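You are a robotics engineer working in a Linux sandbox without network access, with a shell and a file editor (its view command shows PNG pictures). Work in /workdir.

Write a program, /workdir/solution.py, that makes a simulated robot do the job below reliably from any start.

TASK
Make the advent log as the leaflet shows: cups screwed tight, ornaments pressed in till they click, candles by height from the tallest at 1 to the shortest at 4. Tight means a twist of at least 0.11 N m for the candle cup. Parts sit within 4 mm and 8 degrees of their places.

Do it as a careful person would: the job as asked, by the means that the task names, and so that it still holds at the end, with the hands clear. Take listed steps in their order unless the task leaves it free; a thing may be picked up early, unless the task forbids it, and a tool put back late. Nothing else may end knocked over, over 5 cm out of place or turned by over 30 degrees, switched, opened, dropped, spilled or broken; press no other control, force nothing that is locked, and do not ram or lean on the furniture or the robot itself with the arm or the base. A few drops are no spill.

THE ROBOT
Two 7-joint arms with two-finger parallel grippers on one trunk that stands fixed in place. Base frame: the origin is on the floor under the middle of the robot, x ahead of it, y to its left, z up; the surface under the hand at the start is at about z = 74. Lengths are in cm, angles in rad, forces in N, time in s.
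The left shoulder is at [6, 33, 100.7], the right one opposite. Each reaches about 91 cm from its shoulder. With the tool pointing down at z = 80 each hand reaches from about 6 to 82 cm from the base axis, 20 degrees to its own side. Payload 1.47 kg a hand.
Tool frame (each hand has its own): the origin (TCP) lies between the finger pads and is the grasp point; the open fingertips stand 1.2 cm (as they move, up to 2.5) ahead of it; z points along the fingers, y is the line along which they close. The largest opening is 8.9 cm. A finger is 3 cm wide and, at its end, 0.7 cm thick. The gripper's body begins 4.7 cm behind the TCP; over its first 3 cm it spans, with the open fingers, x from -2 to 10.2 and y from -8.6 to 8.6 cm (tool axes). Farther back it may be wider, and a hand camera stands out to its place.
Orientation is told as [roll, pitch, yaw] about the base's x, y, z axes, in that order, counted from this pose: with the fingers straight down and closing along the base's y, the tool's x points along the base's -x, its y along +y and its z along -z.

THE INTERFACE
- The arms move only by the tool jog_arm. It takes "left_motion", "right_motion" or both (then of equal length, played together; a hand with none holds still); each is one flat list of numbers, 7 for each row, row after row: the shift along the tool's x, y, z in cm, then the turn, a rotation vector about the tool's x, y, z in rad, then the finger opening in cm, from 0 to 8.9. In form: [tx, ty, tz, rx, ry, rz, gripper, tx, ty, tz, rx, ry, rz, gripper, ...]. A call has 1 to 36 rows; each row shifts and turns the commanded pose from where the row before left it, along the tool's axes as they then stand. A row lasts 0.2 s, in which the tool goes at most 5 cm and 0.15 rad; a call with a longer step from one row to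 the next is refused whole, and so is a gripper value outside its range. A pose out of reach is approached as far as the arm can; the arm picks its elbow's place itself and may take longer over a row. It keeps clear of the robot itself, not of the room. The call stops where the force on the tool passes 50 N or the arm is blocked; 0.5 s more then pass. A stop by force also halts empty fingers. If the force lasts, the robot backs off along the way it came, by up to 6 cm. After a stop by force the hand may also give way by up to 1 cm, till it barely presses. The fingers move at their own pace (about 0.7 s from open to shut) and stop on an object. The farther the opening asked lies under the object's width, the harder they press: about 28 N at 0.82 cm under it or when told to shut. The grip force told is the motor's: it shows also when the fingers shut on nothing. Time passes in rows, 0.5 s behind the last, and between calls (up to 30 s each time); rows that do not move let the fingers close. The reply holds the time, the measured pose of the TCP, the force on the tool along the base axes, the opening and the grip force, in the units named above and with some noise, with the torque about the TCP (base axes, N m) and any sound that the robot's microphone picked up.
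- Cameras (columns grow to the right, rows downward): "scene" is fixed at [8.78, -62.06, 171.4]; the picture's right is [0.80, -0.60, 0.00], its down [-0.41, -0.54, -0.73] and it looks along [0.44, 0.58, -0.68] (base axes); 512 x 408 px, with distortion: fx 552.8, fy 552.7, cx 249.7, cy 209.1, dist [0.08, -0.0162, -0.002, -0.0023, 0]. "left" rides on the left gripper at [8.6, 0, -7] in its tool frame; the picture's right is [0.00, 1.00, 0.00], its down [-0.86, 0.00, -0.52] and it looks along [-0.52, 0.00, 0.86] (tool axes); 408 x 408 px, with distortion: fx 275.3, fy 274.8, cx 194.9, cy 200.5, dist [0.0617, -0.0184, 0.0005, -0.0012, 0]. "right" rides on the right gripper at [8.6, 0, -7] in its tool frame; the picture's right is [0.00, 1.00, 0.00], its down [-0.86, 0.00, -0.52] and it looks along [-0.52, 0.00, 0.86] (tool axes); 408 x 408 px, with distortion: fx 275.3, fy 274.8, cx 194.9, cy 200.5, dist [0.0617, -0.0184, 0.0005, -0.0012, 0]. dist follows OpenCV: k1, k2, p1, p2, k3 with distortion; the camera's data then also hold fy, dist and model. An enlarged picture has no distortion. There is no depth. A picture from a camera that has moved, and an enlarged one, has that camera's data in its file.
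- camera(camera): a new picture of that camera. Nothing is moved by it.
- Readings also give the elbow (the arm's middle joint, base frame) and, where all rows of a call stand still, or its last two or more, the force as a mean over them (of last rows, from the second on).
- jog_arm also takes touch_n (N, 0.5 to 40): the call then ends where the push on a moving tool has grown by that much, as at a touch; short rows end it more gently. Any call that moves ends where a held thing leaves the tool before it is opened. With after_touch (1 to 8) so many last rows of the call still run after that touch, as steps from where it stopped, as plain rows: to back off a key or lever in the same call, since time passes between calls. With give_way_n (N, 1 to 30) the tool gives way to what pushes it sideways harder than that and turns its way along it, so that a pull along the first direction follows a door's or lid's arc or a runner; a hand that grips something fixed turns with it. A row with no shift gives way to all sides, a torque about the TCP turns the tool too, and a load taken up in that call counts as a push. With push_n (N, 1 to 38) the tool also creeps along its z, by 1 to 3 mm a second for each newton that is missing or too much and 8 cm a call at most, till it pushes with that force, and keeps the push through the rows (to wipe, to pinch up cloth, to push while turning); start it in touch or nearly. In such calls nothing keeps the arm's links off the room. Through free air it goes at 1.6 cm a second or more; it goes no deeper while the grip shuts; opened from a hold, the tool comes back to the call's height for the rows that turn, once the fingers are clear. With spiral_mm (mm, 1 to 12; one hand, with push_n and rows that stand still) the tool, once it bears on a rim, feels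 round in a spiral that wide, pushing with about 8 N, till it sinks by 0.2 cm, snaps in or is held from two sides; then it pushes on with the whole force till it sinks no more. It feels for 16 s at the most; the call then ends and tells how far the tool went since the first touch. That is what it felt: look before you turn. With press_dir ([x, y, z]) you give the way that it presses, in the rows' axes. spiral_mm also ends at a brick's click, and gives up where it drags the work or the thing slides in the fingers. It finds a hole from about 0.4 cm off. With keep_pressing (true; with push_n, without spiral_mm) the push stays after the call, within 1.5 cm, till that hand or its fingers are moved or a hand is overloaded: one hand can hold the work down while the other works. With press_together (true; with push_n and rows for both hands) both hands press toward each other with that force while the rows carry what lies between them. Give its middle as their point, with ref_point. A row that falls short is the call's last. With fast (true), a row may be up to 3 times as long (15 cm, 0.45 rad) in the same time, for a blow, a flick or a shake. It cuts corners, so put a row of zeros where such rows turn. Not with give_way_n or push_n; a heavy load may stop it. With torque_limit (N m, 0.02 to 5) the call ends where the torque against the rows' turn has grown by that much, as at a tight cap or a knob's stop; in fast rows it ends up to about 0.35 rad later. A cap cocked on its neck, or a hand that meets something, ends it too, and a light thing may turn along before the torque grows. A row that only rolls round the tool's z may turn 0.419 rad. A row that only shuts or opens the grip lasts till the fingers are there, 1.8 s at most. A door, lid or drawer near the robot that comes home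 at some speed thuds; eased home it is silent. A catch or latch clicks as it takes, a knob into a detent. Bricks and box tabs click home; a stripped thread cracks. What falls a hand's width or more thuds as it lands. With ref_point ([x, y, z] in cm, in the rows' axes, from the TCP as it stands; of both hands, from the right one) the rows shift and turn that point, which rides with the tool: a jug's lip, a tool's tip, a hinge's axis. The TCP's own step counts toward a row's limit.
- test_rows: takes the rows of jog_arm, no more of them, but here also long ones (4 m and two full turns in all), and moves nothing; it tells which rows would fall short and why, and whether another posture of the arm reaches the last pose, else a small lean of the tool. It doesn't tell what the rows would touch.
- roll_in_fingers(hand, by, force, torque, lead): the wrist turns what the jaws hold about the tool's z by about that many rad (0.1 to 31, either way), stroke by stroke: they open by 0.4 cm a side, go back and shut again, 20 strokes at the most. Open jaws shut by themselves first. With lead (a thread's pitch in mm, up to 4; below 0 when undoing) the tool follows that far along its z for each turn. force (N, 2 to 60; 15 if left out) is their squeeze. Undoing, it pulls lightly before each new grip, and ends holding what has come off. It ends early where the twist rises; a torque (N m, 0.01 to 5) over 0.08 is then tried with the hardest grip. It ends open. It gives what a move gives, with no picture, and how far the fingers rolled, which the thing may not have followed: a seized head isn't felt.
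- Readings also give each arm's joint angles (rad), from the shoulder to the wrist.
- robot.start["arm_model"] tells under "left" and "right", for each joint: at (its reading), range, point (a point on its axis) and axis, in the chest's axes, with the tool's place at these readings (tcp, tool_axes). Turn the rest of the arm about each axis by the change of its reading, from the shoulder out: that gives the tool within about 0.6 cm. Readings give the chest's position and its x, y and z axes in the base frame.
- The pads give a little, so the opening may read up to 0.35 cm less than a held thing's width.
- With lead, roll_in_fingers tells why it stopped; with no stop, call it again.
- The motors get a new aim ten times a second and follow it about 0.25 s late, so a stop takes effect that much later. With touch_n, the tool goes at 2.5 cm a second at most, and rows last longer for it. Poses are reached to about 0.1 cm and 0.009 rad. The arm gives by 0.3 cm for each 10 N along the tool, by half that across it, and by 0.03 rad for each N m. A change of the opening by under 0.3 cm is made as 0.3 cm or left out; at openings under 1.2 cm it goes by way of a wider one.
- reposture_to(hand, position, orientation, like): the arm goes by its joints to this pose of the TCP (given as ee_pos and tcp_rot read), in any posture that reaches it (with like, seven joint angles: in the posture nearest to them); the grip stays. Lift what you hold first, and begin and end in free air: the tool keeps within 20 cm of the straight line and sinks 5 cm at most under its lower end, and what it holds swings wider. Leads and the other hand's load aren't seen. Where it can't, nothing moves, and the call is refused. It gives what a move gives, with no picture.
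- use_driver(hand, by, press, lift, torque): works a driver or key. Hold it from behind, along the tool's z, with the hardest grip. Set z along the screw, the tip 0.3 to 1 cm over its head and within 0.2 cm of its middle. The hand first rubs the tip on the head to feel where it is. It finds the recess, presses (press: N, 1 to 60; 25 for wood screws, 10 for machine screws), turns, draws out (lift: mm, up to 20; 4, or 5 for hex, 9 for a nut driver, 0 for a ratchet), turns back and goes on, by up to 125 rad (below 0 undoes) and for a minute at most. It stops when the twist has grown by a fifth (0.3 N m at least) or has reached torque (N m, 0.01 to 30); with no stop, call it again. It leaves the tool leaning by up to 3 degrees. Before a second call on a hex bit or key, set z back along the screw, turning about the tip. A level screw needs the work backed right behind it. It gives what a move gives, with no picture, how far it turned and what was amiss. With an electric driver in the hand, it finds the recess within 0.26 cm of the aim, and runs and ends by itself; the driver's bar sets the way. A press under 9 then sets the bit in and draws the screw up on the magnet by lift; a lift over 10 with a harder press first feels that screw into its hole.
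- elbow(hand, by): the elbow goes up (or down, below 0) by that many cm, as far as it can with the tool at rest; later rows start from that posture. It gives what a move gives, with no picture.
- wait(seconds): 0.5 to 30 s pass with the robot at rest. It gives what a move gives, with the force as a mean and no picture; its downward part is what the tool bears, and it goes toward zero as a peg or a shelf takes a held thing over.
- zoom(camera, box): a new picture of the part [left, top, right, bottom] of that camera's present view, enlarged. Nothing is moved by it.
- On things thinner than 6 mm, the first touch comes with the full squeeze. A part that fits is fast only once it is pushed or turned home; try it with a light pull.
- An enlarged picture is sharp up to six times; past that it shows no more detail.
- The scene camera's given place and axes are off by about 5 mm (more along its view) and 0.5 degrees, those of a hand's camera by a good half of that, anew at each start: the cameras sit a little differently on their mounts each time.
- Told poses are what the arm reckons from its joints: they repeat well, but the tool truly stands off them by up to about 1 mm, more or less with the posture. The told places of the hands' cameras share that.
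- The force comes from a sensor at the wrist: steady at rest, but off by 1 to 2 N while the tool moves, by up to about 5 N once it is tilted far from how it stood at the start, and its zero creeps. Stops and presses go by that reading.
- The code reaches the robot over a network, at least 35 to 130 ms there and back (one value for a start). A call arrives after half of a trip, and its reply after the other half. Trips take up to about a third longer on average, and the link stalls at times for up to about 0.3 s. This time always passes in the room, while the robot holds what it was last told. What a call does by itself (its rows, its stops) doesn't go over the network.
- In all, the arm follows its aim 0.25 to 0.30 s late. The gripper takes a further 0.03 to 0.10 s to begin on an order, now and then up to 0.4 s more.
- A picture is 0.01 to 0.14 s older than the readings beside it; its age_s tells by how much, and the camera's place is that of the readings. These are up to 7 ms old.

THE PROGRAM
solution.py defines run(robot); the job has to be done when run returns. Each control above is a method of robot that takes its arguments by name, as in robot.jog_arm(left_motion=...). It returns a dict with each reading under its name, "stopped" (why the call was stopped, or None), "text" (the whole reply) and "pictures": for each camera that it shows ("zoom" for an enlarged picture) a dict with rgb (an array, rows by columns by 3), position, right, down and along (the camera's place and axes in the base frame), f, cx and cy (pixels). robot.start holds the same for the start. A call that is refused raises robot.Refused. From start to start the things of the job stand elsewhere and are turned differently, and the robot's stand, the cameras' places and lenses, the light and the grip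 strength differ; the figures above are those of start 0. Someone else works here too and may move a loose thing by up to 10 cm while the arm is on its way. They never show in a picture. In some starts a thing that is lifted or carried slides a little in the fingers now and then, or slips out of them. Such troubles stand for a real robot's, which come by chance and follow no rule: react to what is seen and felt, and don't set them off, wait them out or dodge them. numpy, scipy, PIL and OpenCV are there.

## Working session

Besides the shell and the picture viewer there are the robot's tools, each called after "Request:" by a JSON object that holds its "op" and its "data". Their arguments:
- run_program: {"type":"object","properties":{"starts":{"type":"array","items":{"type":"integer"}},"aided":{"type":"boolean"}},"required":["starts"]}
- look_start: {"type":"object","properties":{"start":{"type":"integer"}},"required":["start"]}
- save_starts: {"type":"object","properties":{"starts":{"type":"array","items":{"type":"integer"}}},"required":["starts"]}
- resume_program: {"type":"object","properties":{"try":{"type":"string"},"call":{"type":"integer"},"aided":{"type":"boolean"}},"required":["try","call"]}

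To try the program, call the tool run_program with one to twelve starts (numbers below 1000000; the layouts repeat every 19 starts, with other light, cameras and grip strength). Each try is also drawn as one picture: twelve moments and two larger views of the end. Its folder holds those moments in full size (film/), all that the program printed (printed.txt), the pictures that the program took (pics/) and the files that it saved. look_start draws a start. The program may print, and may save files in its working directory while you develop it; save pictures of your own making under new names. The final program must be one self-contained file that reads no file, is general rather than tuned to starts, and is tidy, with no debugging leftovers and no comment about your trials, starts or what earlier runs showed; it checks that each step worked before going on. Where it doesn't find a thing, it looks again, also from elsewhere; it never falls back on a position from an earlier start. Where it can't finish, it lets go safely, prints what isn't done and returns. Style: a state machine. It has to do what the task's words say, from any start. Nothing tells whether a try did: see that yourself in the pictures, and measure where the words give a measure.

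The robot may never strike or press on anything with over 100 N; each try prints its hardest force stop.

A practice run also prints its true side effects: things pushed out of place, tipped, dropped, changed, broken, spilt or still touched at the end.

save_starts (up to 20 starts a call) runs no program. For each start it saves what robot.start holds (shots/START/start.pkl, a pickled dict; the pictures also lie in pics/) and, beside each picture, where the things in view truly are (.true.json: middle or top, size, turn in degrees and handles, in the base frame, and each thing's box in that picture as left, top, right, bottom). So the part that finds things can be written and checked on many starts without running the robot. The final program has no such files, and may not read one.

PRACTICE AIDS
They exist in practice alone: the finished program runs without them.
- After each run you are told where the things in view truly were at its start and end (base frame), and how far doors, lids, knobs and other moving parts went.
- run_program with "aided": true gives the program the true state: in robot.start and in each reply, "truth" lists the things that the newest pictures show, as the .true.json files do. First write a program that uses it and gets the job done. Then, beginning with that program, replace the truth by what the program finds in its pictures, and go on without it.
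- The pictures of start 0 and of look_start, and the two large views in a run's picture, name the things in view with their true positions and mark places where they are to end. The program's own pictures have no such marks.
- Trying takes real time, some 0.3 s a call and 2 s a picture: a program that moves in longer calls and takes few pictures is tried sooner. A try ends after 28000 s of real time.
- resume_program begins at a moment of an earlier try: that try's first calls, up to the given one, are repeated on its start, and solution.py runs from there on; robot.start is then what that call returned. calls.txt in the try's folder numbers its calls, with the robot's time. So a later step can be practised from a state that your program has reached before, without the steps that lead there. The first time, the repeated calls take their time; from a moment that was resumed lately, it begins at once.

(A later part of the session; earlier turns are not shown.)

```bash
cd /workdir && cat src/f_arm.py src/h_bench.py
```

```text
# ---------------------------------------------------------------- the robot's body

FINGERS_DOWN = np.diag([-1.0, 1.0, -1.0])
OPEN = 8.9
PAD_HALF, PAD_THICKNESS = 1.5, 0.7
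CAMERA_ON_TOOL = Pose(np.array([8.6, 0, -7.0]), np.array([[0, -0.855, -0.5186], [1, 0, 0], [0, -0.5186, 0.855]]))


def tool_pose(position, angles):
    return Pose(np.array(position, float), Rotation.from_euler('xyz', angles).as_matrix() @ FINGERS_DOWN)


def viewpoint(point, distance, yaw, elevation):
    """The tool pose whose camera looks at the point from that distance and direction."""
    R = turn(UP * yaw) @ turn([0, elevation - math.asin(CAMERA_ON_TOOL.axis[2]), 0]) @ FINGERS_DOWN
    return Pose(point - R @ (CAMERA_ON_TOOL.axis * distance + CAMERA_ON_TOOL.p), R)


def fingertip(width):
    """How far the fingertips stand ahead of the TCP at this opening."""
    return math.sqrt(4.2 ** 2 - (width / 2 - 1.4) ** 2) - 1.7


def pad_balls(width):
    """The finger pads as balls (x, y, z, radius) in the tool's frame."""
    tip, y = fingertip(width), width / 2
    balls = [(x, y + dy, tip, 0) for x in (-PAD_HALF, -0.5, 0.5, PAD_HALF) for dy in (0, PAD_THICKNESS)]
    balls += [(x, y + 0.35, tip - back, 0.4) for x in (-1.15, -0.4, 0.4, 1.15) for back in (0.6, 1.5, 2.6, 3.8)]
    balls += [(x, y + 0.8, tip - back, 0.6) for x in (-0.4, 0.4) for back in (1.3, 2.4, 3.5, 4.7)]
    return np.vstack([balls, np.array(balls) * [1, -1, 1, 1]])


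def body_balls(width):
    """The gripper behind its pads, with its camera."""
    finger = np.array([0, width / 2 + 0.6, fingertip(width) - 5.0, 1.1])
    knuckle = np.array([0, np.interp(width, [0, 3, 5, OPEN], [4.3, 5.6, 6.4, 7.7]),
                        np.interp(width, [0, 3, 5, OPEN], [-4.3, -4.8, -5.4, -6.9]), 1.1])
    balls = np.vstack([np.linspace(finger, knuckle, 4), np.linspace(knuckle, [0, 4.2, -9.5, 1.3], 4)[1:],
                       [(0, 3.2, -6.8, 2.1), (0, 2.3, -9.8, 3.2), (0, 1.6, -13, 3.8)]])
    return np.vstack([balls, balls * [1, -1, 1, 1], [(0, 0, -6.8, 2.1), (0, 0, -17, 4.2), (-4.0, 0, -10, 2.7),
                                                     (9.2, 0, -8.2, 2.1), (6.8, 0, -10, 1.3), (4.8, 0, -11.3, 1.3)]])


def hand_balls(width):
    return np.vstack([pad_balls(width), body_balls(width)])


def placed_balls(balls, p, R):
    """Balls of the tool's frame in the room, for one pose or for many."""
    centres = balls[:, :3] @ np.swapaxes(R, -1, -2) + p[..., None, :]
    return np.concatenate([centres, np.broadcast_to(balls[:, 3:], centres.shape[:-1] + (1,))], -1)


class Linkage:
    """One arm's kinematics, for many postures at once."""

    def __init__(self, start, hand):
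        model, axes = start['arm_model'][hand], np.array(start['chest axes']).T
        chest = Pose(np.array(start['chest position'], float), axes)
        self.side, self.at, self.limits = SIDE[hand], np.array(model['at']), np.array(model['range'])
        self.points, self.axes = chest(model['point']), unit(np.array(model['axis']) @ axes.T)
        self.tool = chest @ Pose(np.array(model['tcp']), turn(rotvec_of(np.array(model['tool_axes']).T)))
        self.cross = np.array([np.cross(np.eye(3), axis) for axis in self.axes])
        self.shoulder = self.points[0]

    def forward(self, q):
        """The tool's place and axes, and a point and the axis of each joint."""
        R, t = np.tile(np.eye(3), (len(q), 1, 1)), np.zeros((len(q), 3))
        points, axes = [], []
        for point, axis, K, angle in zip(self.points, self.axes, self.cross, (q - self.at).T[..., None, None]):
            points.append(R @ point + t)
            axes.append(R @ axis)
            R = R @ (np.eye(3) + np.sin(angle) * K + (1 - np.cos(angle)) * (K @ K))
            t = points[-1] - R @ point
        return R @ self.tool.p + t, R @ self.tool.R, np.stack(points, 1), np.stack(axes, 1)

    def tool_at(self, q):
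        p, R, _, _ = self.forward(q[None])
        return Pose(p[0], R[0])

    def jacobian(self, q):
        p, R, points, axes = self.forward(q)
        return p, R, np.concatenate([np.cross(axes, p[:, None] - points), axes], 2).transpose(0, 2, 1)

    def inverse(self, p, R, near=None):
        """Elbow-up postures for these tool poses, and which of them reach their pose."""
        if near is None:
            wrist = p - 24 * R[:, :, 2] - self.shoulder
            q = np.tile([0, 0.4, 0, 1.5, 0, 1.1, 0], (len(p), 1))
            q[:, 0] = -self.side * np.arctan2(wrist[:, 1], wrist[:, 0])
            twist = np.swapaxes(self.forward(q)[1], 1, 2) @ R
            sense = np.sign(self.axes[6] @ self.tool.axis)
            q[:, 6] = sense * np.arctan2(twist[:, 1, 0] - twist[:, 0, 1], twist[:, 0, 0] + twist[:, 1, 1])
        else:
            q = np.array(np.broadcast_to(near, (len(p), 7)))
        scale = np.array([1, 1, 1, 20, 20, 20.0])
        for _ in range(12):
            here, axes, J = self.jacobian(q)
            error = np.c_[p - here, rotvec_of(R @ np.swapaxes(axes, 1, 2))] * scale
            J = J * scale[:, None] * [1, 1, 0, 1, 1, 1, 1]
            step = (np.swapaxes(J, 1, 2) @ np.linalg.solve(J @ np.swapaxes(J, 1, 2) + np.eye(6), error[..., None]))[..., 0]
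            q += step * np.minimum(1, 0.6 / (np.abs(step).max(1, keepdims=True) + 1e-9))
        if near is None:
            q[:, 6] = (q[:, 6] + np.pi) % (2 * np.pi) - np.pi
        return q, np.linalg.norm(error, axis=1) < 0.05

    def posture_for(self, point, look):
        """The posture for a look (distance, yaw, elevation) at a point, or as near to the point as the arm gets."""
        pose = viewpoint(np.array(point, float), look[0], -self.side * math.radians(look[1]), math.radians(look[2]))
        p = pose.p + np.outer(np.arange(20), unit((self.shoulder - pose.p) * [1, 1, 0]))
        q, reached = self.inverse(p, np.tile(pose.R, (len(p), 1, 1)))
        return q[np.argmax(reached & (q[:, 3] > 0.7))]

    def strain(self, q):
        """How awkward postures are: 0 for easy ones, infinite near a limit, a stretched arm or a straight wrist."""
        spare = np.minimum(q - self.limits[:, 0], self.limits[:, 1] - q).min(1)
        stretch, wrist = q[:, 3] - 0.58, np.abs(q[:, 5]) - 0.25
        strain = ramp(spare, 0.5, 0.15) + 2 * ramp(stretch, 0.45, 0) + ramp(wrist, 0.35, 0) + ramp(abs(q[:, 4]), 1, 2)
        strain += q[:, 5] < 0
        return np.where((spare > 0.15) & (stretch > 0) & (wrist > 0) & (q[:, 1] > -1.2), strain, np.inf)

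    def arm_balls(self, q):
        """The arm from the elbow to the flange, as balls."""
        p, R, points, axes = self.forward(q)
        elbow, wrist = points[:, 3], points[:, 5]
        bend = wrist + axes[:, 4] * np.sum((elbow - wrist) * axes[:, 4], 1, keepdims=True)
        centres = [elbow, (elbow + bend) / 2, *(wrist + (bend - wrist) * k for k in (0, 0.2, 0.4, 0.6, 0.8)),
                   p - 22 * R[:, :, 2], p - 27 * R[:, :, 2], (elbow + self.shoulder) / 2]
        radii = np.broadcast_to(np.array([10, 11, 6, 6, 6, 6.5, 7, 5, 5, 7.5])[:, None], (len(q), 10, 1))
        return np.concatenate([np.stack(centres, 1), radii], 2)


class Arm(Linkage):
    """One arm with its readings, its gripper and its camera. Its aim is the pose that it was last told."""

    def __init__(self, robot, hand):
        super().__init__(robot.start, hand)
        self.robot, self.hand, self.camera, self.opening = robot, hand, Camera(), OPEN
        self.lens, self.clicks = robot.start['pictures'][hand], 0
        self.home = self.posture_for((66, 22 * self.side, LOG_TOP), (52, 20, 35))
        self.read(robot.start, None)

    def read(self, reply, aim):
        self.pose = tool_pose(reply[self.hand + '_ee_pos'], reply[self.hand + '_tcp_rot'])
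        self.q, self.force, self.torque = (np.array(reply[f'{self.hand}_{name}'])
                                           for name in ('joint angles', 'wrist_force', 'ft_torque'))
        self.width = reply[self.hand + '_width']
        sounds = ' '.join(line for line in reply.get('text', '').splitlines() if line.startswith('heard'))
        self.clicks += 'snap' in sounds or 'click' in sounds
        self.aim = self.pose if aim is None or reply['stopped'] else aim
        return not reply.get('stopped')

    def balls_at(self, q):
        tool = self.tool_at(q)
        return np.vstack([placed_balls(hand_balls(self.width), tool.p, tool.R), self.arm_balls(q[None])[0]])

    @property
    def balls(self):
        return self.balls_at(self.q)

    @property
    def holding(self):
        return self.opening == 0 and self.width > 0.2

    @property
    def eye(self):
        return self.pose @ CAMERA_ON_TOOL @ self.camera.mount

    def follow(self, poses, **options):
        """Leads the tool through the poses, one in each row; False if the robot stopped before the last."""
        for first in range(0, len(poses), 36):
            path = [self.aim, *poses[first:first + 36]]
            steps = [a.inverse() @ b for a, b in zip(path, path[1:])]
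            rows = [round(float(x), 6) for step in steps for x in (*step.p, *rotvec_of(step.R), self.opening)]
            reply = self.robot.jog_arm(**{self.hand + '_motion': rows}, **options)
            if not self.read(reply, None if 'push_n' in options else path[-1]):
                return False
        return True

    def move(self, pose, step=2.0, **options):
        """Goes straight to the pose."""
        shift, twist = pose.p - self.aim.p, rotvec_of(pose.R @ self.aim.R.T)
        count = max(1, math.ceil(max(np.linalg.norm(shift) / step, np.linalg.norm(twist) / 0.12)))
        shares = np.arange(1, count + 1) / count
        return self.follow([self.aim.turned(twist * k, self.aim.p).shifted(shift * k) for k in shares], **options)

    def shift(self, by, **options):
        return self.move(self.aim.shifted(by), **options)

    def twist(self, angle, step=0.4, lead=0.0, **options):
        """Turns clockwise about the vertical through the fingertips, sinking by the lead in each turn."""
        plumb = angle_between(self.aim.axis, -UP) < 0.03
        axis, about = self.aim.axis if plumb else -UP, self.aim(UP * fingertip(self.width))
        count = max(1, math.ceil(abs(angle) / (step if plumb else min(step, 0.14))))
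        return self.follow([self.aim.turned(axis * a, about).shifted(axis * lead * a / (2 * np.pi))
                            for a in np.arange(1, count + 1) * angle / count], **options)

    def rest(self, rows=2, **options):
        return self.follow([self.aim] * rows, **options)

    def grip(self, opening):
        self.opening = float(np.clip(opening, 0, OPEN))
        return self.rest(1)

    def take_posture(self, q):
        pose = self.tool_at(q)
        angles = Rotation.from_matrix(pose.R @ FINGERS_DOWN).as_euler('xyz')
        return self.read(self.robot.reposture_to(hand=self.hand, position=pose.p.tolist(), orientation=angles.tolist(),
                                                 like=q.tolist()), pose)

    def picture(self, box):
        return self.robot.zoom(camera=self.hand, box=[int(round(x)) for x in box])['pictures']['zoom']

    def box_round(self, point, size, rim=0.0):
        """The part of the camera's picture that shows that many cm round a point; None if it is out of view."""
        local, side = self.eye.inverse()(point), self.lens['rgb'].shape[0]
        middle = self.lens['f'] * local[:2] / max(local[2], 1e-3) + [self.lens['cx'], self.lens['cy']]
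        if local[2] < 3 or np.abs(middle / side - 0.5).max() > 0.5 - rim:
            return None
        half = np.clip(self.lens['f'] * size / local[2] / 2, side / 12, side / 2)
        middle = np.clip(middle, half, side - half)
        return [*(middle - half), *(middle + half)]


# ---------------------------------------------------------------- the two arms at the table

class Trouble(Exception):
    """A step did not go as planned."""


def require(condition, otherwise):
    if not condition:
        raise Trouble(otherwise)


# Whatever stands on the table keeps within these.
UNSEEN = [Solid(flat(70, 0, TABLE), (26, 56, 13.5)), *stand_solids(flat(74, 0, TABLE), 45)]
SURVEY_AIMS = ((63, 25), (46, 20), (66, 8))
SURVEY_SHIFTS = ((0, 0), (-4, -4), (2, -7), (-7, 2))
SURVEY_LOOKS = ((42, 30, 62), (40, 115, 70), (36, 190, 72))
LOG_LOOKS = ((30, 55, 50), (30, 125, 62))


class Bench:
    """The arms and what they know of the table: looking and moving about."""

    def __init__(self, robot):
        self.refused, self.scene = robot.Refused, Scene()
        self.arms, self.shunned = [Arm(robot, hand) for hand in HANDS], []

    def other(self, arm):
        return self.arms[arm is self.arms[0]]

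    def room(self, arm, without=None, wary=False):
        unseen = UNSEEN if wary or not self.scene.leaflet else []
        return Room(self.scene.solids(without) + unseen, self.other(arm).balls)

    def rooms(self, without=None):
        """The room that each arm has while the other is parked."""
        return {arm: Room(self.scene.solids(without), self.other(arm).balls_at(self.other(arm).home), self.shunned)
                for arm in self.arms}

    def travel(self, arm, q, load=None, wary=False):
        """Goes to a posture, by another way if the robot refuses a leg."""
        barred, arrived = [], np.abs(q - arm.q).max() < 0.01
        while not arrived:
            way = find_way(arm, self.room(arm, wary=wary), arm.q, q, padded_hand(arm.width, load), barred)
            require(way is not None and len(barred) < 12, f'no free way for the {arm.hand} arm')
            for stop in way:
                try:
                    require(arm.take_posture(stop), f'the {arm.hand} arm was stopped on its way')
                except self.refused:
                    barred.append([arm.q, stop])
                    break
            else:
                arrived = True

    def look_from(self, arm, q, wary=False):
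        """Goes to a posture in the open, and takes the fingers out of the camera's view."""
        self.travel(arm, q, wary=wary)
        if arm.opening < OPEN:
            arm.grip(OPEN)

    def park(self, arm):
        self.travel(arm, arm.home)

    def free(self, arm):
        """Gets the other arm out of this one's way."""
        self.park(self.other(arm))

    def view(self, arm, box):
        return View(arm.picture(box), arm.camera, np.vstack([arm.balls for arm in self.arms]))

    def close_up(self, arm, point, size):
        box = arm.box_round(point, size)
        require(box, f'the {arm.hand} camera does not point at the work')
        return self.view(arm, box)

    def face(self, arm, points, seen_from, without=None, distances=(20, 27, 36)):
        """Brings the arm to where its camera sees the points well."""
        cost, q = best_viewpoint(arm, self.room(arm), self.room(arm, without), points, seen_from, distances)
        require(np.isfinite(cost), 'no place to look from')
        self.look_from(arm, q)

    def read(self, view, part, held=False):
        """Makes a view ready for measuring one part."""
        read_colours(view, self.scene, part.middle, held)
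        for other in self.scene.parts:
            if other is not part and view.shows(other.middle, other.kind.length):
                explain_away(other, [view], may_hide(other, part, view.pose.p))
        return view

    def look_round(self, x, y):
        """Whole pictures and enlarged quarters of the table round (x, y), from three places on each side."""
        wholes, quarters = [], []
        for arm in self.arms:
            self.free(arm)
            half = arm.lens['rgb'].shape[0] // 2
            for look in SURVEY_LOOKS:
                self.look_from(arm, arm.posture_for((x, y * arm.side, TABLE), look), wary=True)
                wholes.append(self.view(arm, (0, 0, 2 * half, 2 * half)))
                quarters += [self.view(arm, (*corner, *(corner + half))) for corner in grid((0, half), (0, half))]
            if arm.camera.white is None:
                arm.camera.balance([view.rgb for view in wholes if view.camera is arm.camera])
        return wholes, quarters

    def look_at_log(self, point):
        """Close views of the log from two places on each side."""
        views = []
        for arm in self.arms[::-1]:
            self.free(arm)
            for look in LOG_LOOKS:
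                self.look_from(arm, arm.posture_for(point, look), wary=True)
                views.append(self.close_up(arm, point, 2.4 * LOG_RADIUS + 1.5 * (point[2] - LOG_TOP)))
        return views

    def locate_log(self, views):
        """Finds the log and looks at it closely; the first time, its marks also tell how the cameras sit."""
        known, guesses = self.scene.log, find_log(views)
        require(guesses, 'the log is not to be seen')
        close = self.look_at_log(guesses[0].p + UP * 5 * bool(known))
        log = max([known] * bool(known) + guesses, key=lambda log: sum(len(sight_marks(v, log, 1.2)) for v in close))
        log, sightings = fit_log(views + close, log, play=0.0 if known else 0.3)
        require(sightings >= (6 if known else 20), 'the marks on the log are not clear')
        self.scene.move_log(log)
        return close

    def measure_held(self, arm, part):
        """Measures a part in the fingers and the log under it, with the cameras of both hands; gives its pose."""
        watcher, wide, close = self.other(arm), [], []
        over_log = self.scene.floor_under(part.pose.p) == LOG_TOP
        for eye in (arm, *[watcher] * 4):
            if eye is watcher:
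                self.face(watcher, [part.pose.p, part.pose(1.2 * UP), part.middle], [view.pose.p for view in close],
                          distances=(30, 38))
            close.append(self.close_up(eye, part.pose(UP * part.kind.length / 2), part.kind.length + 5))
            wide.append(self.close_up(eye, part.pose.p - 2 * UP, 3 * LOG_RADIUS))
            close[-1].camera = wide[-1].camera = replace(eye.camera)
            self.read(close[-1], part, held=True)
            if len(close) > 2:
                log, sightings = fit_log(wide, self.scene.log, 0.5, 0.08) if over_log else (self.scene.log, np.inf)
                seen, pose = fit_held(part.kind, part.pose, close, arm.pose)
                if sightings > 2 and convincing(seen, 3.0):
                    break
        require(sightings >= 2, 'the log is not where it was')
        require(convincing(seen, 3.0, share=0.4), f'the {part.kind.name} is not to be made out in the fingers')
        self.scene.move_log(log)
        self.park(watcher)
        return pose

    def confirm(self, part, views):
        """The pose in which the views show the part, near the one it should have; None if they do not show it."""
        for view in views:
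            self.read(view, part)
        upright = part.tilt < 0.1
        pose = fit_part(part.kind, part.pose, views + part.views, self.scene, UPRIGHT if upright else FREE)
        return pose if convincing(support(views, part.kind, pose, self.scene)) else None

    def examine(self, part):
        """Looks closely at a part from two sides, and from more if its pose is not yet clear."""
        arm, views = self.arms[int(part.middle[1] < 0)], []
        self.free(arm)
        for _ in range(4):
            self.face(arm, [part.middle], [view.pose.p for view in views], part)
            views.append(self.read(self.close_up(arm, part.middle, part.kind.length + 7), part))
            if len(views) > 1:
                seen, pose = best_pose(part.kind, [part.pose], views, self.scene)
                if convincing(seen, 4.0, share=0.72):
                    break
        require(convincing(seen, 4.0), f'the {part.kind.name} is not where it was')
        part.pose, part.views = pose, views
```

```bash
cd /workdir && cat src/g_plan.py
```

```text
# ---------------------------------------------------------------- room to move

PAD_MARGIN, BODY_MARGIN, ARM_MARGIN = 0.1, 0.4, 1.0
SIDE_LIMIT, FAR_LIMIT = 56.0, 97.0
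FAR = 4.0


class Room:
    """What an arm has to keep clear of, and tool poses that it had better not use again."""

    def __init__(self, solids, balls=(), shunned=()):
        self.solids, self.balls, self.shunned = solids, balls, shunned

    def gap(self, balls):
        """The least distance of each set of balls from anything, up to FAR."""
        x, y, z, radius = balls.reshape(-1, 4).T.astype(np.float32)
        gap = np.minimum(np.minimum(z - TABLE + 0.05, np.minimum(SIDE_LIMIT - y, FAR_LIMIT - x)) - radius, FAR)
        points, low, size = np.stack([x, y, z], 1), z - radius - FAR, radius + FAR
        for solid in self.solids:
            extent = np.abs(solid.pose.R) @ (solid.half if len(solid.half) == 3 else (solid.half[0], *solid.half))
            (cx, cy, cz), (ex, ey, ez) = solid.pose.p, extent
            near = np.flatnonzero((low < cz + ez) & (abs(x - cx) < size + ex) & (abs(y - cy) < size + ey))
            gap[near] = np.minimum(gap[near], solid.distance(points[near]) - radius[near])
        if len(self.balls):
            near = np.flatnonzero((radius > 1.5) & np.all(abs(points - self.balls[:, :3].mean(0))
                                                         < np.ptp(self.balls[:, :3], axis=0) + 12, 1))
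            apart = cdist(points[near], self.balls[:, :3]) - self.balls[:, 3] - 1.5
            gap[near] = np.minimum(gap[near], apart.min(1) - radius[near])
        return gap.reshape(balls.shape[:-1]).min(-1)


def padded_hand(width, load=None):
    """The hand's balls with their margins, and those of what it holds."""
    balls = [pad_balls(width) + [0, 0, 0, PAD_MARGIN], body_balls(width) + [0, 0, 0, BODY_MARGIN]]
    return np.vstack(balls + ([] if load is None else [load]))


def part_balls(kind, pose):
    """A part in that pose, as balls."""
    balls = []
    for solid in kind.solids:
        radius, half = solid.half
        reach = max(half - radius / 2, 0)
        centres = (pose @ solid.pose)(np.outer(np.linspace(-reach, reach, 1 + math.ceil(2 * reach)), UP))
        balls.append(np.c_[centres, np.full(len(centres), radius)])
    return np.vstack(balls)


def posture_gaps(arm, room, q, hand):
    p, R, _, _ = arm.forward(q)
    return np.minimum(room.gap(placed_balls(hand, p, R)), room.gap(arm.arm_balls(q)) - ARM_MARGIN)


def postures(arm, room, p, R):
    """For tool poses: a posture for each, and its strain (infinite where there is none with room for the arm)."""
    q, reached = arm.inverse(p, R)
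    reached &= room.gap(arm.arm_balls(q)) > ARM_MARGIN
    return q, np.where(reached, arm.strain(q), np.inf)


def line_posture(arm, room, q, goal, hand=None):
    """The posture after a straight move of the tool from posture q; None if the move does not work."""
    p = np.linspace(arm.tool_at(q).p, goal.p, 5)[1:]
    R = np.tile(goal.R, (len(p), 1, 1))
    path, reached = arm.inverse(p, R, q)
    inside = np.all((path > arm.limits[:, 0] + 0.03) & (path < arm.limits[:, 1] - 0.03)) and path[:, 3].min() > 0.5
    clear = hand is None or room.gap(placed_balls(hand, p, R)).min() > -0.05
    return path[-1] if reached.all() and inside and clear else None


def shifted_postures(arm, q, shifts):
    """The postures with the tool shifted in these ways, and which of them the arm can take."""
    pose = arm.tool_at(q)
    options, reached = arm.inverse(pose.p + shifts, np.tile(pose.R, (len(shifts), 1, 1)), q)
    inside = np.all((options > arm.limits[:, 0] + 0.02) & (options < arm.limits[:, 1] - 0.02), 1)
    return options, reached & inside & (options[:, 3] > 0.6)


def raised(arm, q, height):
    """A posture with the tool that much higher, drawn back toward the shoulder as far as it has to be."""
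    back = unit((arm.shoulder - arm.tool_at(q).p) * [1, 1, 0])
    options, possible = shifted_postures(arm, q, UP * height + np.outer([0, 2, 4, 7, 10, 14], back))
    return options[possible][:1]


def find_way(arm, room, start, goal, hand, barred=()):
    """Postures to pass, joint by joint, from start to goal, without the barred legs; None if there is no way."""
    ends = np.array([start, goal])
    gaps, places = posture_gaps(arm, room, ends, hand), arm.forward(ends)[0]
    least = np.minimum(gaps, 0.6 * gaps) - 0.05

    def clear(a, b):
        path = np.linspace(a, b, 3 + int(np.abs(b - a).max() / 0.04))
        p = arm.forward(path)[0]
        swing = np.linalg.norm(p - np.linspace(p[0], p[-1], len(p)), axis=1).max()
        wanted = np.minimum((least + 0.12 * cdist(p, places)).min(1), 1.8)
        return (swing < 17 and p[:, 2].min() > p[[0, -1], 2].min() - 4
                and np.all(posture_gaps(arm, room, path, hand) > wanted))

    def search(stops):
        stops = np.vstack([ends, np.array(stops)[posture_gaps(arm, room, np.array(stops), hand) > least.min()]])
        lengths = cdist(stops, stops, 'chebyshev') + cdist(*[arm.forward(stops)[0]] * 2) / 25 + 0.4
        for leg in barred:
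            lengths[np.ix_(*(cdist(leg, stops, 'chebyshev') < 0.2))] = np.inf
        clear_leg = functools.cache(lambda i, j: clear(stops[i], stops[j]))
        for _ in range(8 * len(stops)):
            reach, before = dijkstra(lengths, indices=0, return_predecessors=True)
            if np.isinf(reach[1]):
                break
            way = [1]
            while way[0]:
                way.insert(0, before[way[0]])
            blocked = [leg for leg in zip(way, way[1:]) if not clear_leg(*sorted(leg))]
            if not blocked:
                return stops[way[1:]]
            for i, j in blocked:
                lengths[i, j] = lengths[j, i] = np.inf
        return None

    lifted = [q for end in ends for height in (3, 6, 10, 15, 22) for q in raised(arm, end, height)]
    way = search([arm.home, *lifted])
    if way is None:
        high = [arm.home, *(q - np.eye(7)[1] * rise for q in ends for rise in (0.25, 0.5)), *lifted[2::2]]
        mixed = [np.where(joints, a, b) for a, b in itertools.permutations(high, 2)
                 for joints in (np.arange(7) == 0, np.arange(7) == 6)]
        aside = [shifted_postures(arm, end, grid((-9, 0, 9), (-13, 0, 13), (5, 15))) for end in ends]
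        way = search([*lifted, *high, *mixed, *(q for options, possible in aside for q in options[possible])])
    return way


def screened(room, point, eyes):
    """How badly things get in the way when the point is seen from each of the eyes, from 0 to 1."""
    along = np.geomspace(1.0, 18, 16)
    lines = point + unit(eyes - point)[:, None] * along[:, None]
    gaps = [solid.distance(lines) for solid in room.solids]
    gaps.append((cdist(lines.reshape(-1, 3), room.balls[:, :3]) - room.balls[:, 3]).min(1).reshape(lines.shape[:2]))
    return ramp(np.min(gaps, 0) / np.minimum(0.25 * along, 1.5), 1, 0).max(1)


def best_viewpoint(arm, room, screens, points, seen_from, distances):
    """(cost, posture) for a clear look at the points, across the lines along which they have been seen."""
    point = np.mean(points, 0)
    poses = [arm.pose] + [viewpoint(point, *way) for way in itertools.product(
        distances, np.radians(np.arange(0, 360, 15)), np.radians((25, 38, 52, 68)))]
    p, R = np.array([pose.p for pose in poses]), np.array([pose.R for pose in poses])
    q, cost = postures(arm, room, p, R)
    q[0], cost[0] = arm.q, 0 if arm.box_round(point, 1, rim=0.3) else np.inf
    eyes = p + R @ CAMERA_ON_TOOL.p
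    cost += np.linalg.norm(eyes - point, axis=1) / 20 + 0.4 * np.abs(q - arm.q).max(1) + 0.5 * (np.arange(len(q)) > 0)
    cost += 6 * np.mean([screened(screens, each, eyes) for each in points], 0)
    cost += np.where(room.gap(placed_balls(padded_hand(OPEN), p, R)) > 2, 0, np.inf)
    for eye in seen_from:
        cost += 5 * (unit(eyes - point) @ unit(eye - point)) ** 2
    return cost.min(), q[cost.argmin()]


# ---------------------------------------------------------------- ways to hold a part

SPINS = np.radians(np.arange(0, 360, 15))
LEANS = (0, 7, 14, 22, 32, 45, 55, 63, 69, 75, 83, 92, 103, 115, 130, 145, 160, 180)
BACK_OFF = 7.0
PEG_ENTRY = 0.6


@dataclass
class Grip:
    """A place on a part where the pads can close."""
    height: float
    width: float
    depths: tuple           # how far the fingertips may reach past it
    spins: tuple = None     # from which sides, in degrees; None for all
    cost: float = 0.0


def grips_of(kind):
    if kind is STAR:
        return [Grip(8.3, 0.79, (1.0, 2.0), (0, 180)), Grip(9.12, 4.87, (0.15, 0.28, 0.8), (90, 270), 1.0),
                Grip(4.4, 0.55, (0.35, 1.0), None, 1.0), Grip(1.7, 1.55, (0.3, 0.55, 1.0), None, 1.5)]
    if kind in CANDLES:
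        return [Grip(max(kind.length - 3.1, 3.0), 1.97, (0.5, 1.0, 1.6))]
    return [{CUP: Grip(2.7, 2.9, (0.6, 1.2, 1.9)), CONE: Grip(2.5, 2.88, (0.5, 0.85, 1.2)),
             TOADSTOOL: Grip(3.2, 3.28, (0.5, 1.0, 1.5))}[kind]]


@dataclass
class Holds:
    """Tool poses in a part's frame: one row for each way to hold it, one column for each spin round its axis."""
    p: np.ndarray
    R: np.ndarray
    width: np.ndarray
    cost: np.ndarray

    @property
    def lean(self):
        return angle_between(self.R[:, 0, :, 2], -UP)

    def pose(self, index):
        return Pose(self.p[index], self.R[index])


@functools.cache
def holds_of(kind):
    poses, widths, costs = [], [], []
    for grip in grips_of(kind):
        sides = np.where(np.isin(np.degrees(SPINS).round(), grip.spins) | (grip.spins is None), 0, np.inf)
        for lean, side, depth, off in itertools.product(LEANS, (0, np.pi), grip.depths, (0, -0.3, 0.3, -0.7, 0.7)):
            if not (lean in (0, 180) and (side or off)):
                R = turn([0, math.radians(lean), 0]) @ FINGERS_DOWN @ turn(UP * side)
                poses.append(Pose(UP * grip.height - R @ [off, 0, fingertip(grip.width) - depth], R))
                widths.append(grip.width)
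                costs.append(sides + grip.cost + min(0.9 / depth, 3.0) + abs(off) + min(lean, 90) / 45)
    spins = turn(np.outer(SPINS, UP))
    holds = Holds(np.einsum('sij,hj->hsi', spins, [pose.p for pose in poses]),
                  spins @ np.array([pose.R for pose in poses])[:, None], np.array(widths), np.array(costs))
    for width in set(widths):
        rows = holds.width == width
        balls = placed_balls(padded_hand(width + 0.6), holds.p[rows], holds.R[rows])
        gap = np.min([solid.distance(balls[..., :3]) for solid in kind.solids], 0) - balls[..., 3]
        holds.cost[rows] += np.where(gap.min(-1) > -0.05, 0, np.inf)
    return holds


class Station:
    """What each hold costs one arm with the part in one pose, and the posture and opening that go with it."""

    def __init__(self, arm, room, kind, pose, wanted):
        self.arm, self.room, self.kind, self.pose, self.holds = arm, room, kind, pose, holds_of(kind)
        p, R = pose(self.holds.p), pose.R @ self.holds.R
        self.cost, self.opening = np.full(p.shape[:2], np.inf), np.zeros(p.shape[:2])
        self.q = np.zeros((*p.shape[:2], 7))
        wanted = (wanted & np.isfinite(self.holds.cost) & (R[..., 2, 2] < 0.06)
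                  & (np.linalg.norm(p - 24 * R[..., 2] - arm.shoulder, axis=-1) < 74))
        for width in set(self.holds.width):
            rows = wanted & (self.holds.width == width)[:, None]
            rows[rows] = Room([]).gap(placed_balls(padded_hand(width), p[rows], R[rows])) > 0
            shut = room.gap(placed_balls(padded_hand(width), p[rows], R[rows]))
            rows[rows], shut = shut > 0, shut[shut > 0]
            for play, price in ((0.7, 1.5), (1.5, 0.0)):
                gap = np.minimum(shut, room.gap(placed_balls(padded_hand(width + play), p[rows], R[rows])))
                cost = np.where(gap > 0, price + 1.5 * ramp(gap, 0.5, 0), np.inf)
                self.opening[rows] = np.where(cost < self.cost[rows], width + play, self.opening[rows])
                self.cost[rows] = np.minimum(cost, self.cost[rows])
        rows = np.isfinite(self.cost)
        if rows.any():
            self.q[rows], strain = postures(arm, room, p[rows], R[rows])
            self.cost[rows] += strain + 2.5 * (1 + R[rows][:, 2, 2]) + ramp(-arm.side * pose.p[1], 8, 18)
        for tool in room.shunned:
            self.cost += 2.5 * ((np.linalg.norm(p - tool.p, axis=-1) < 2) & (np.sum(R * tool.R, (2, 3)) > 2.8))

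    def tool(self, index):
        return self.pose @ self.holds.pose(index)

    def before(self, index):
        """The posture from which the open hand comes in along its axis; None if it cannot."""
        tool = self.tool(index)
        return line_posture(self.arm, self.room, self.q[index], tool.shifted(-BACK_OFF * tool.axis),
                            padded_hand(self.opening[index]))

    def above(self, index):
        """The posture with the part lifted clear; None if it cannot be lifted."""
        return line_posture(self.arm, self.room, self.q[index], self.tool(index).shifted(UP * lift_of(self.kind)),
                            padded_hand(self.holds.width[index[0]]))

    def works(self, index):
        if self.before(index) is None or self.above(index) is None:
            self.cost[index] = np.inf
        return np.isfinite(self.cost[index])


def lift_of(kind):
    return 3.2 if kind in CANDLES else 2.4


# ---------------------------------------------------------------- choosing the next move

@dataclass
class Goal:
    """A pose to bring a part to."""
    pose: Pose
    depth: float = 0.0      # how far it has then sunk into a hole or a cup, or over a stud
    slot: Slot = None
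    lean: float = np.pi     # how far the hand may lean from the part's axis


@dataclass
class Transfer:
    cost: float
    part: Part
    goal: Goal
    pick: Station
    take: tuple
    place: Station
    put: tuple

    def passable(self):
        """Whether the arm finds its way to the part, and on with it."""
        arm, room, holds = self.pick.arm, self.pick.room, self.pick.holds
        empty = padded_hand(self.pick.opening[self.take])
        loaded = padded_hand(holds.width[self.take[0]], part_balls(self.part.kind, holds.pose(self.take).inverse()))
        with_part = Room(room.solids + self.part.solids, room.balls)
        return (find_way(arm, with_part, arm.home, self.pick.before(self.take), empty) is not None
                and find_way(arm, room, self.pick.above(self.take), self.place.above(self.put), loaded) is not None)


def best_transfer(part, goal, pick):
    """The cheapest hold that works both where the part is and at its goal; None if there is none."""
    rows = np.isfinite(pick.cost).any(1) & (pick.holds.lean < goal.lean)
    if not rows.any():
        return None
    place = Station(pick.arm, pick.room, part.kind, goal.pose, rows[:, None])
    keyed = part.kind is STAR and (goal.slot or not goal.depth)
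    spins = np.arange(len(SPINS))
    extra = np.where(bool(keyed) & ((spins[:, None] - spins) % (len(SPINS) // 2) > 0), np.inf, 0)
    extra = extra + 0.1 * np.abs(pick.q[:, :, None, 6] - place.q[:, None, :, 6])
    for _ in range(60):
        cost = (pick.cost + pick.holds.cost)[:, :, None] + place.cost[:, None, :] + extra
        hold, take, put = peak(-cost)
        if not np.isfinite(cost[hold, take, put]):
            break
        if pick.works((hold, take)) and place.works((hold, put)):
            return Transfer(cost[hold, take, put], part, goal, pick, (hold, take), place, (hold, put))
    return None


class Planner:
    """Finds a part's next move: to its slot, else to stand upright elsewhere, to lie better or to lie in the open."""

    def __init__(self, scene, rooms, part):
        self.scene, self.rooms, self.part, self.kind = scene, rooms, part, part.kind
        self.levels = (self.slot_goals, self.upright_goals, self.lying_goals, self.open_goals)

    def picks(self, pose):
        return [Station(arm, room, self.kind, pose, True) for arm, room in self.rooms.items()]

    def start(self):
        return self.picks(self.part.frame)

    def vacant(self, pose):
        return all(np.linalg.norm((part.pose.p - pose.p)[:2]) > 2 for part in self.scene.parts if part is not self.part)

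    def slot_goals(self, _):
        rise, depth = {'cup': (THREAD_LENGTH, STUD_HEIGHT - THREAD_LENGTH),
                       'candle': (0, CUP_RIM - CUP_FLOOR)}.get(self.kind.family, (PEG_LENGTH - PEG_ENTRY, PEG_ENTRY))
        return [Goal(self.scene.seat(slot).shifted(UP * rise), depth, slot, 0.6 if self.kind is CUP else np.pi)
                for slot in self.scene.slots if slot.kind is self.kind and not slot.part
                and (self.kind in CANDLES or self.vacant(self.scene.seat(slot)))]

    def in_the_open(self, arm, R):
        """The goal of resting on the table, turned as given, where there is most room."""
        spots = grid(np.arange(36, 50, 2.0), np.arange(6, 40, 2.0) * arm.side, [TABLE + 1])
        room = np.min([solid.distance(spots) for solid in self.rooms[arm].solids], 0)
        merit = np.minimum(room, 11) - 0.1 * np.linalg.norm(spots - [46, 20 * arm.side, TABLE], axis=1)
        x, y, _ = spots[merit.argmax()] - R[:, 2] * self.kind.length / 2
        return Goal(Pose(np.array([x, y, TABLE - (self.kind.corners @ R[2]).min()]), R))

    def upright_goals(self, arm):
        if self.kind.family in ('cup', 'candle'):
            return [self.in_the_open(arm, np.eye(3))]
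        holes = [self.scene.seat(slot) for slot in self.scene.slots if slot.kind.name in HOLES]
        return [Goal(hole.shifted(UP * (PEG_LENGTH - PEG_ENTRY)), PEG_ENTRY) for hole in holes if self.vacant(hole)]

    def lying_goals(self, arm):
        return [self.in_the_open(arm, leaning(self.kind.lying, heading, np.pi / 2)) for heading in SPINS[::3]]

    def open_goals(self, arm):
        goals = [self.in_the_open(arm, turn(UP * heading) @ self.part.frame.R) for heading in SPINS[::6]]
        return [goal for goal in goals if np.linalg.norm(goal.pose.p - self.part.pose.p) > 6]

    def transfers(self, picks, goals_for):
        found = (best_transfer(self.part, goal, pick) for pick in picks if np.isfinite(pick.cost).any()
                 for goal in goals_for(pick.arm))
        return sorted(filter(None, found), key=lambda transfer: transfer.cost)

    def best(self, level):
        """The cheapest move to a goal of that level from which the part can go on to a better one."""
        for transfer in filter(Transfer.passable, self.transfers(self.start, self.levels[level])):
            if level in (0, 3):
                return transfer
            onward = self.picks(left_at(transfer).frame)
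            if any(self.transfers(onward, goals_for) for goals_for in self.levels[:level]):
                return transfer
        return None


def left_at(transfer):
    """The part as it will rest at its goal."""
    pose = transfer.place.tool(transfer.put) @ transfer.place.holds.pose(transfer.take).inverse()
    if transfer.goal.depth == PEG_ENTRY:
        pose = pose.shifted(UP * (PEG_ENTRY - transfer.part.kind.loose))
    return Part(transfer.part.kind, pose)


@dataclass
class Nudge:
    """A push with the shut fingers: the posture above its start, the tool's pose at its start and its stroke."""
    cost: float
    arm: Arm
    q: np.ndarray
    tool: Pose
    stroke: np.ndarray


def best_nudge(rooms, part, stroke=4.0):
    """A push that brings a part out of a place where it cannot be taken; None if there is none."""
    body, hand = part_balls(part.kind, part.pose), padded_hand(0)
    ways = turn(np.outer(SPINS, UP))[:, :, 0]
    options = []
    for arm, room in rooms.items():
        slid = body[:, :3] + ways[:, None, None] * np.linspace(0, stroke, 6)[:, None, None]
        gaps = np.min([solid.distance(slid) for solid in room.solids], 0) - body[:, 3]
        usable = gaps.min((1, 2)) > min(gaps[0, 0].min(), 0) - 0.15
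        outward = unit(np.cross(part.middle - arm.shoulder, UP))
        for way, spare in zip(ways[usable], gaps[usable, -1].min(1)):
            aims = grid(np.arange(1.5, 7, 0.5), np.arange(TABLE + 0.3, part.pose(part.kind.corners)[:, 2].max() - 0.4, 0.25),
                        np.arange(4) * np.pi / 2 + math.atan2(way[1], way[0]), np.radians((0, 15, 30)))
            R = turn(np.outer(aims[:, 3], outward)) @ turn(np.outer(aims[:, 2], UP)) @ FINGERS_DOWN
            p = np.c_[part.middle[:2] - np.outer(aims[:, 0], way[:2]), aims[:, 1]] - R[:, :, 2] * fingertip(0)
            apart = Room(part.solids).gap(placed_balls(hand, p, R))
            near = (apart > 0.15) & (apart < 0.8)
            p, R, cost = p[near], R[near], aims[near, 1] + 2 * aims[near, 3] - min(spare, 3) + 0.1 * way[0]
            for move in (UP * 2, UP * 4, *(way * k for k in np.linspace(0, stroke + 0.5, 4))):
                cost = cost + np.where(room.gap(placed_balls(hand, p + move, R)) > 0.05, 0, np.inf)
            if np.isfinite(cost).any():
                q, strain = postures(arm, room, p + UP * 4, R)
                cost = cost + strain + postures(arm, room, p + way * stroke, R)[1]
                k = cost.argmin()
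                options.append(Nudge(cost[k], arm, q[k], Pose(p[k], R[k]), way * (stroke + 0.5)))
    return min((nudge for nudge in options if np.isfinite(nudge.cost)), key=lambda nudge: nudge.cost, default=None)


ABOVE = 4.0


def from_above(arm, room, point, opening, leans):
    """Ways to put the fingertips on a point from above.

    For each lean, over nearly a full clockwise turn: the tool's poses, the postures above them and their strains."""
    heading = math.atan2(*(point - arm.shoulder)[1::-1])
    for lean in np.radians(leans):
        R = turn(np.outer(heading - span(2.8, 0.1), UP)) @ turn([0, -lean, 0]) @ turn(UP * np.pi) @ FINGERS_DOWN
        p = point - R[:, :, 2] * fingertip(opening)
        q, strain = postures(arm, room, p - ABOVE * R[:, :, 2], R)
        strain += postures(arm, room, p, R)[1]
        strain += np.where(room.gap(placed_balls(padded_hand(opening), p, R)) > 0, 10 * lean, np.inf)
        yield [Pose(*pose) for pose in zip(p, R)], q, strain


def longest_run(usable):
    runs = [list(run) for good, run in itertools.groupby(range(len(usable)), usable.__getitem__) if good]
    return max(runs, key=len, default=[])
```

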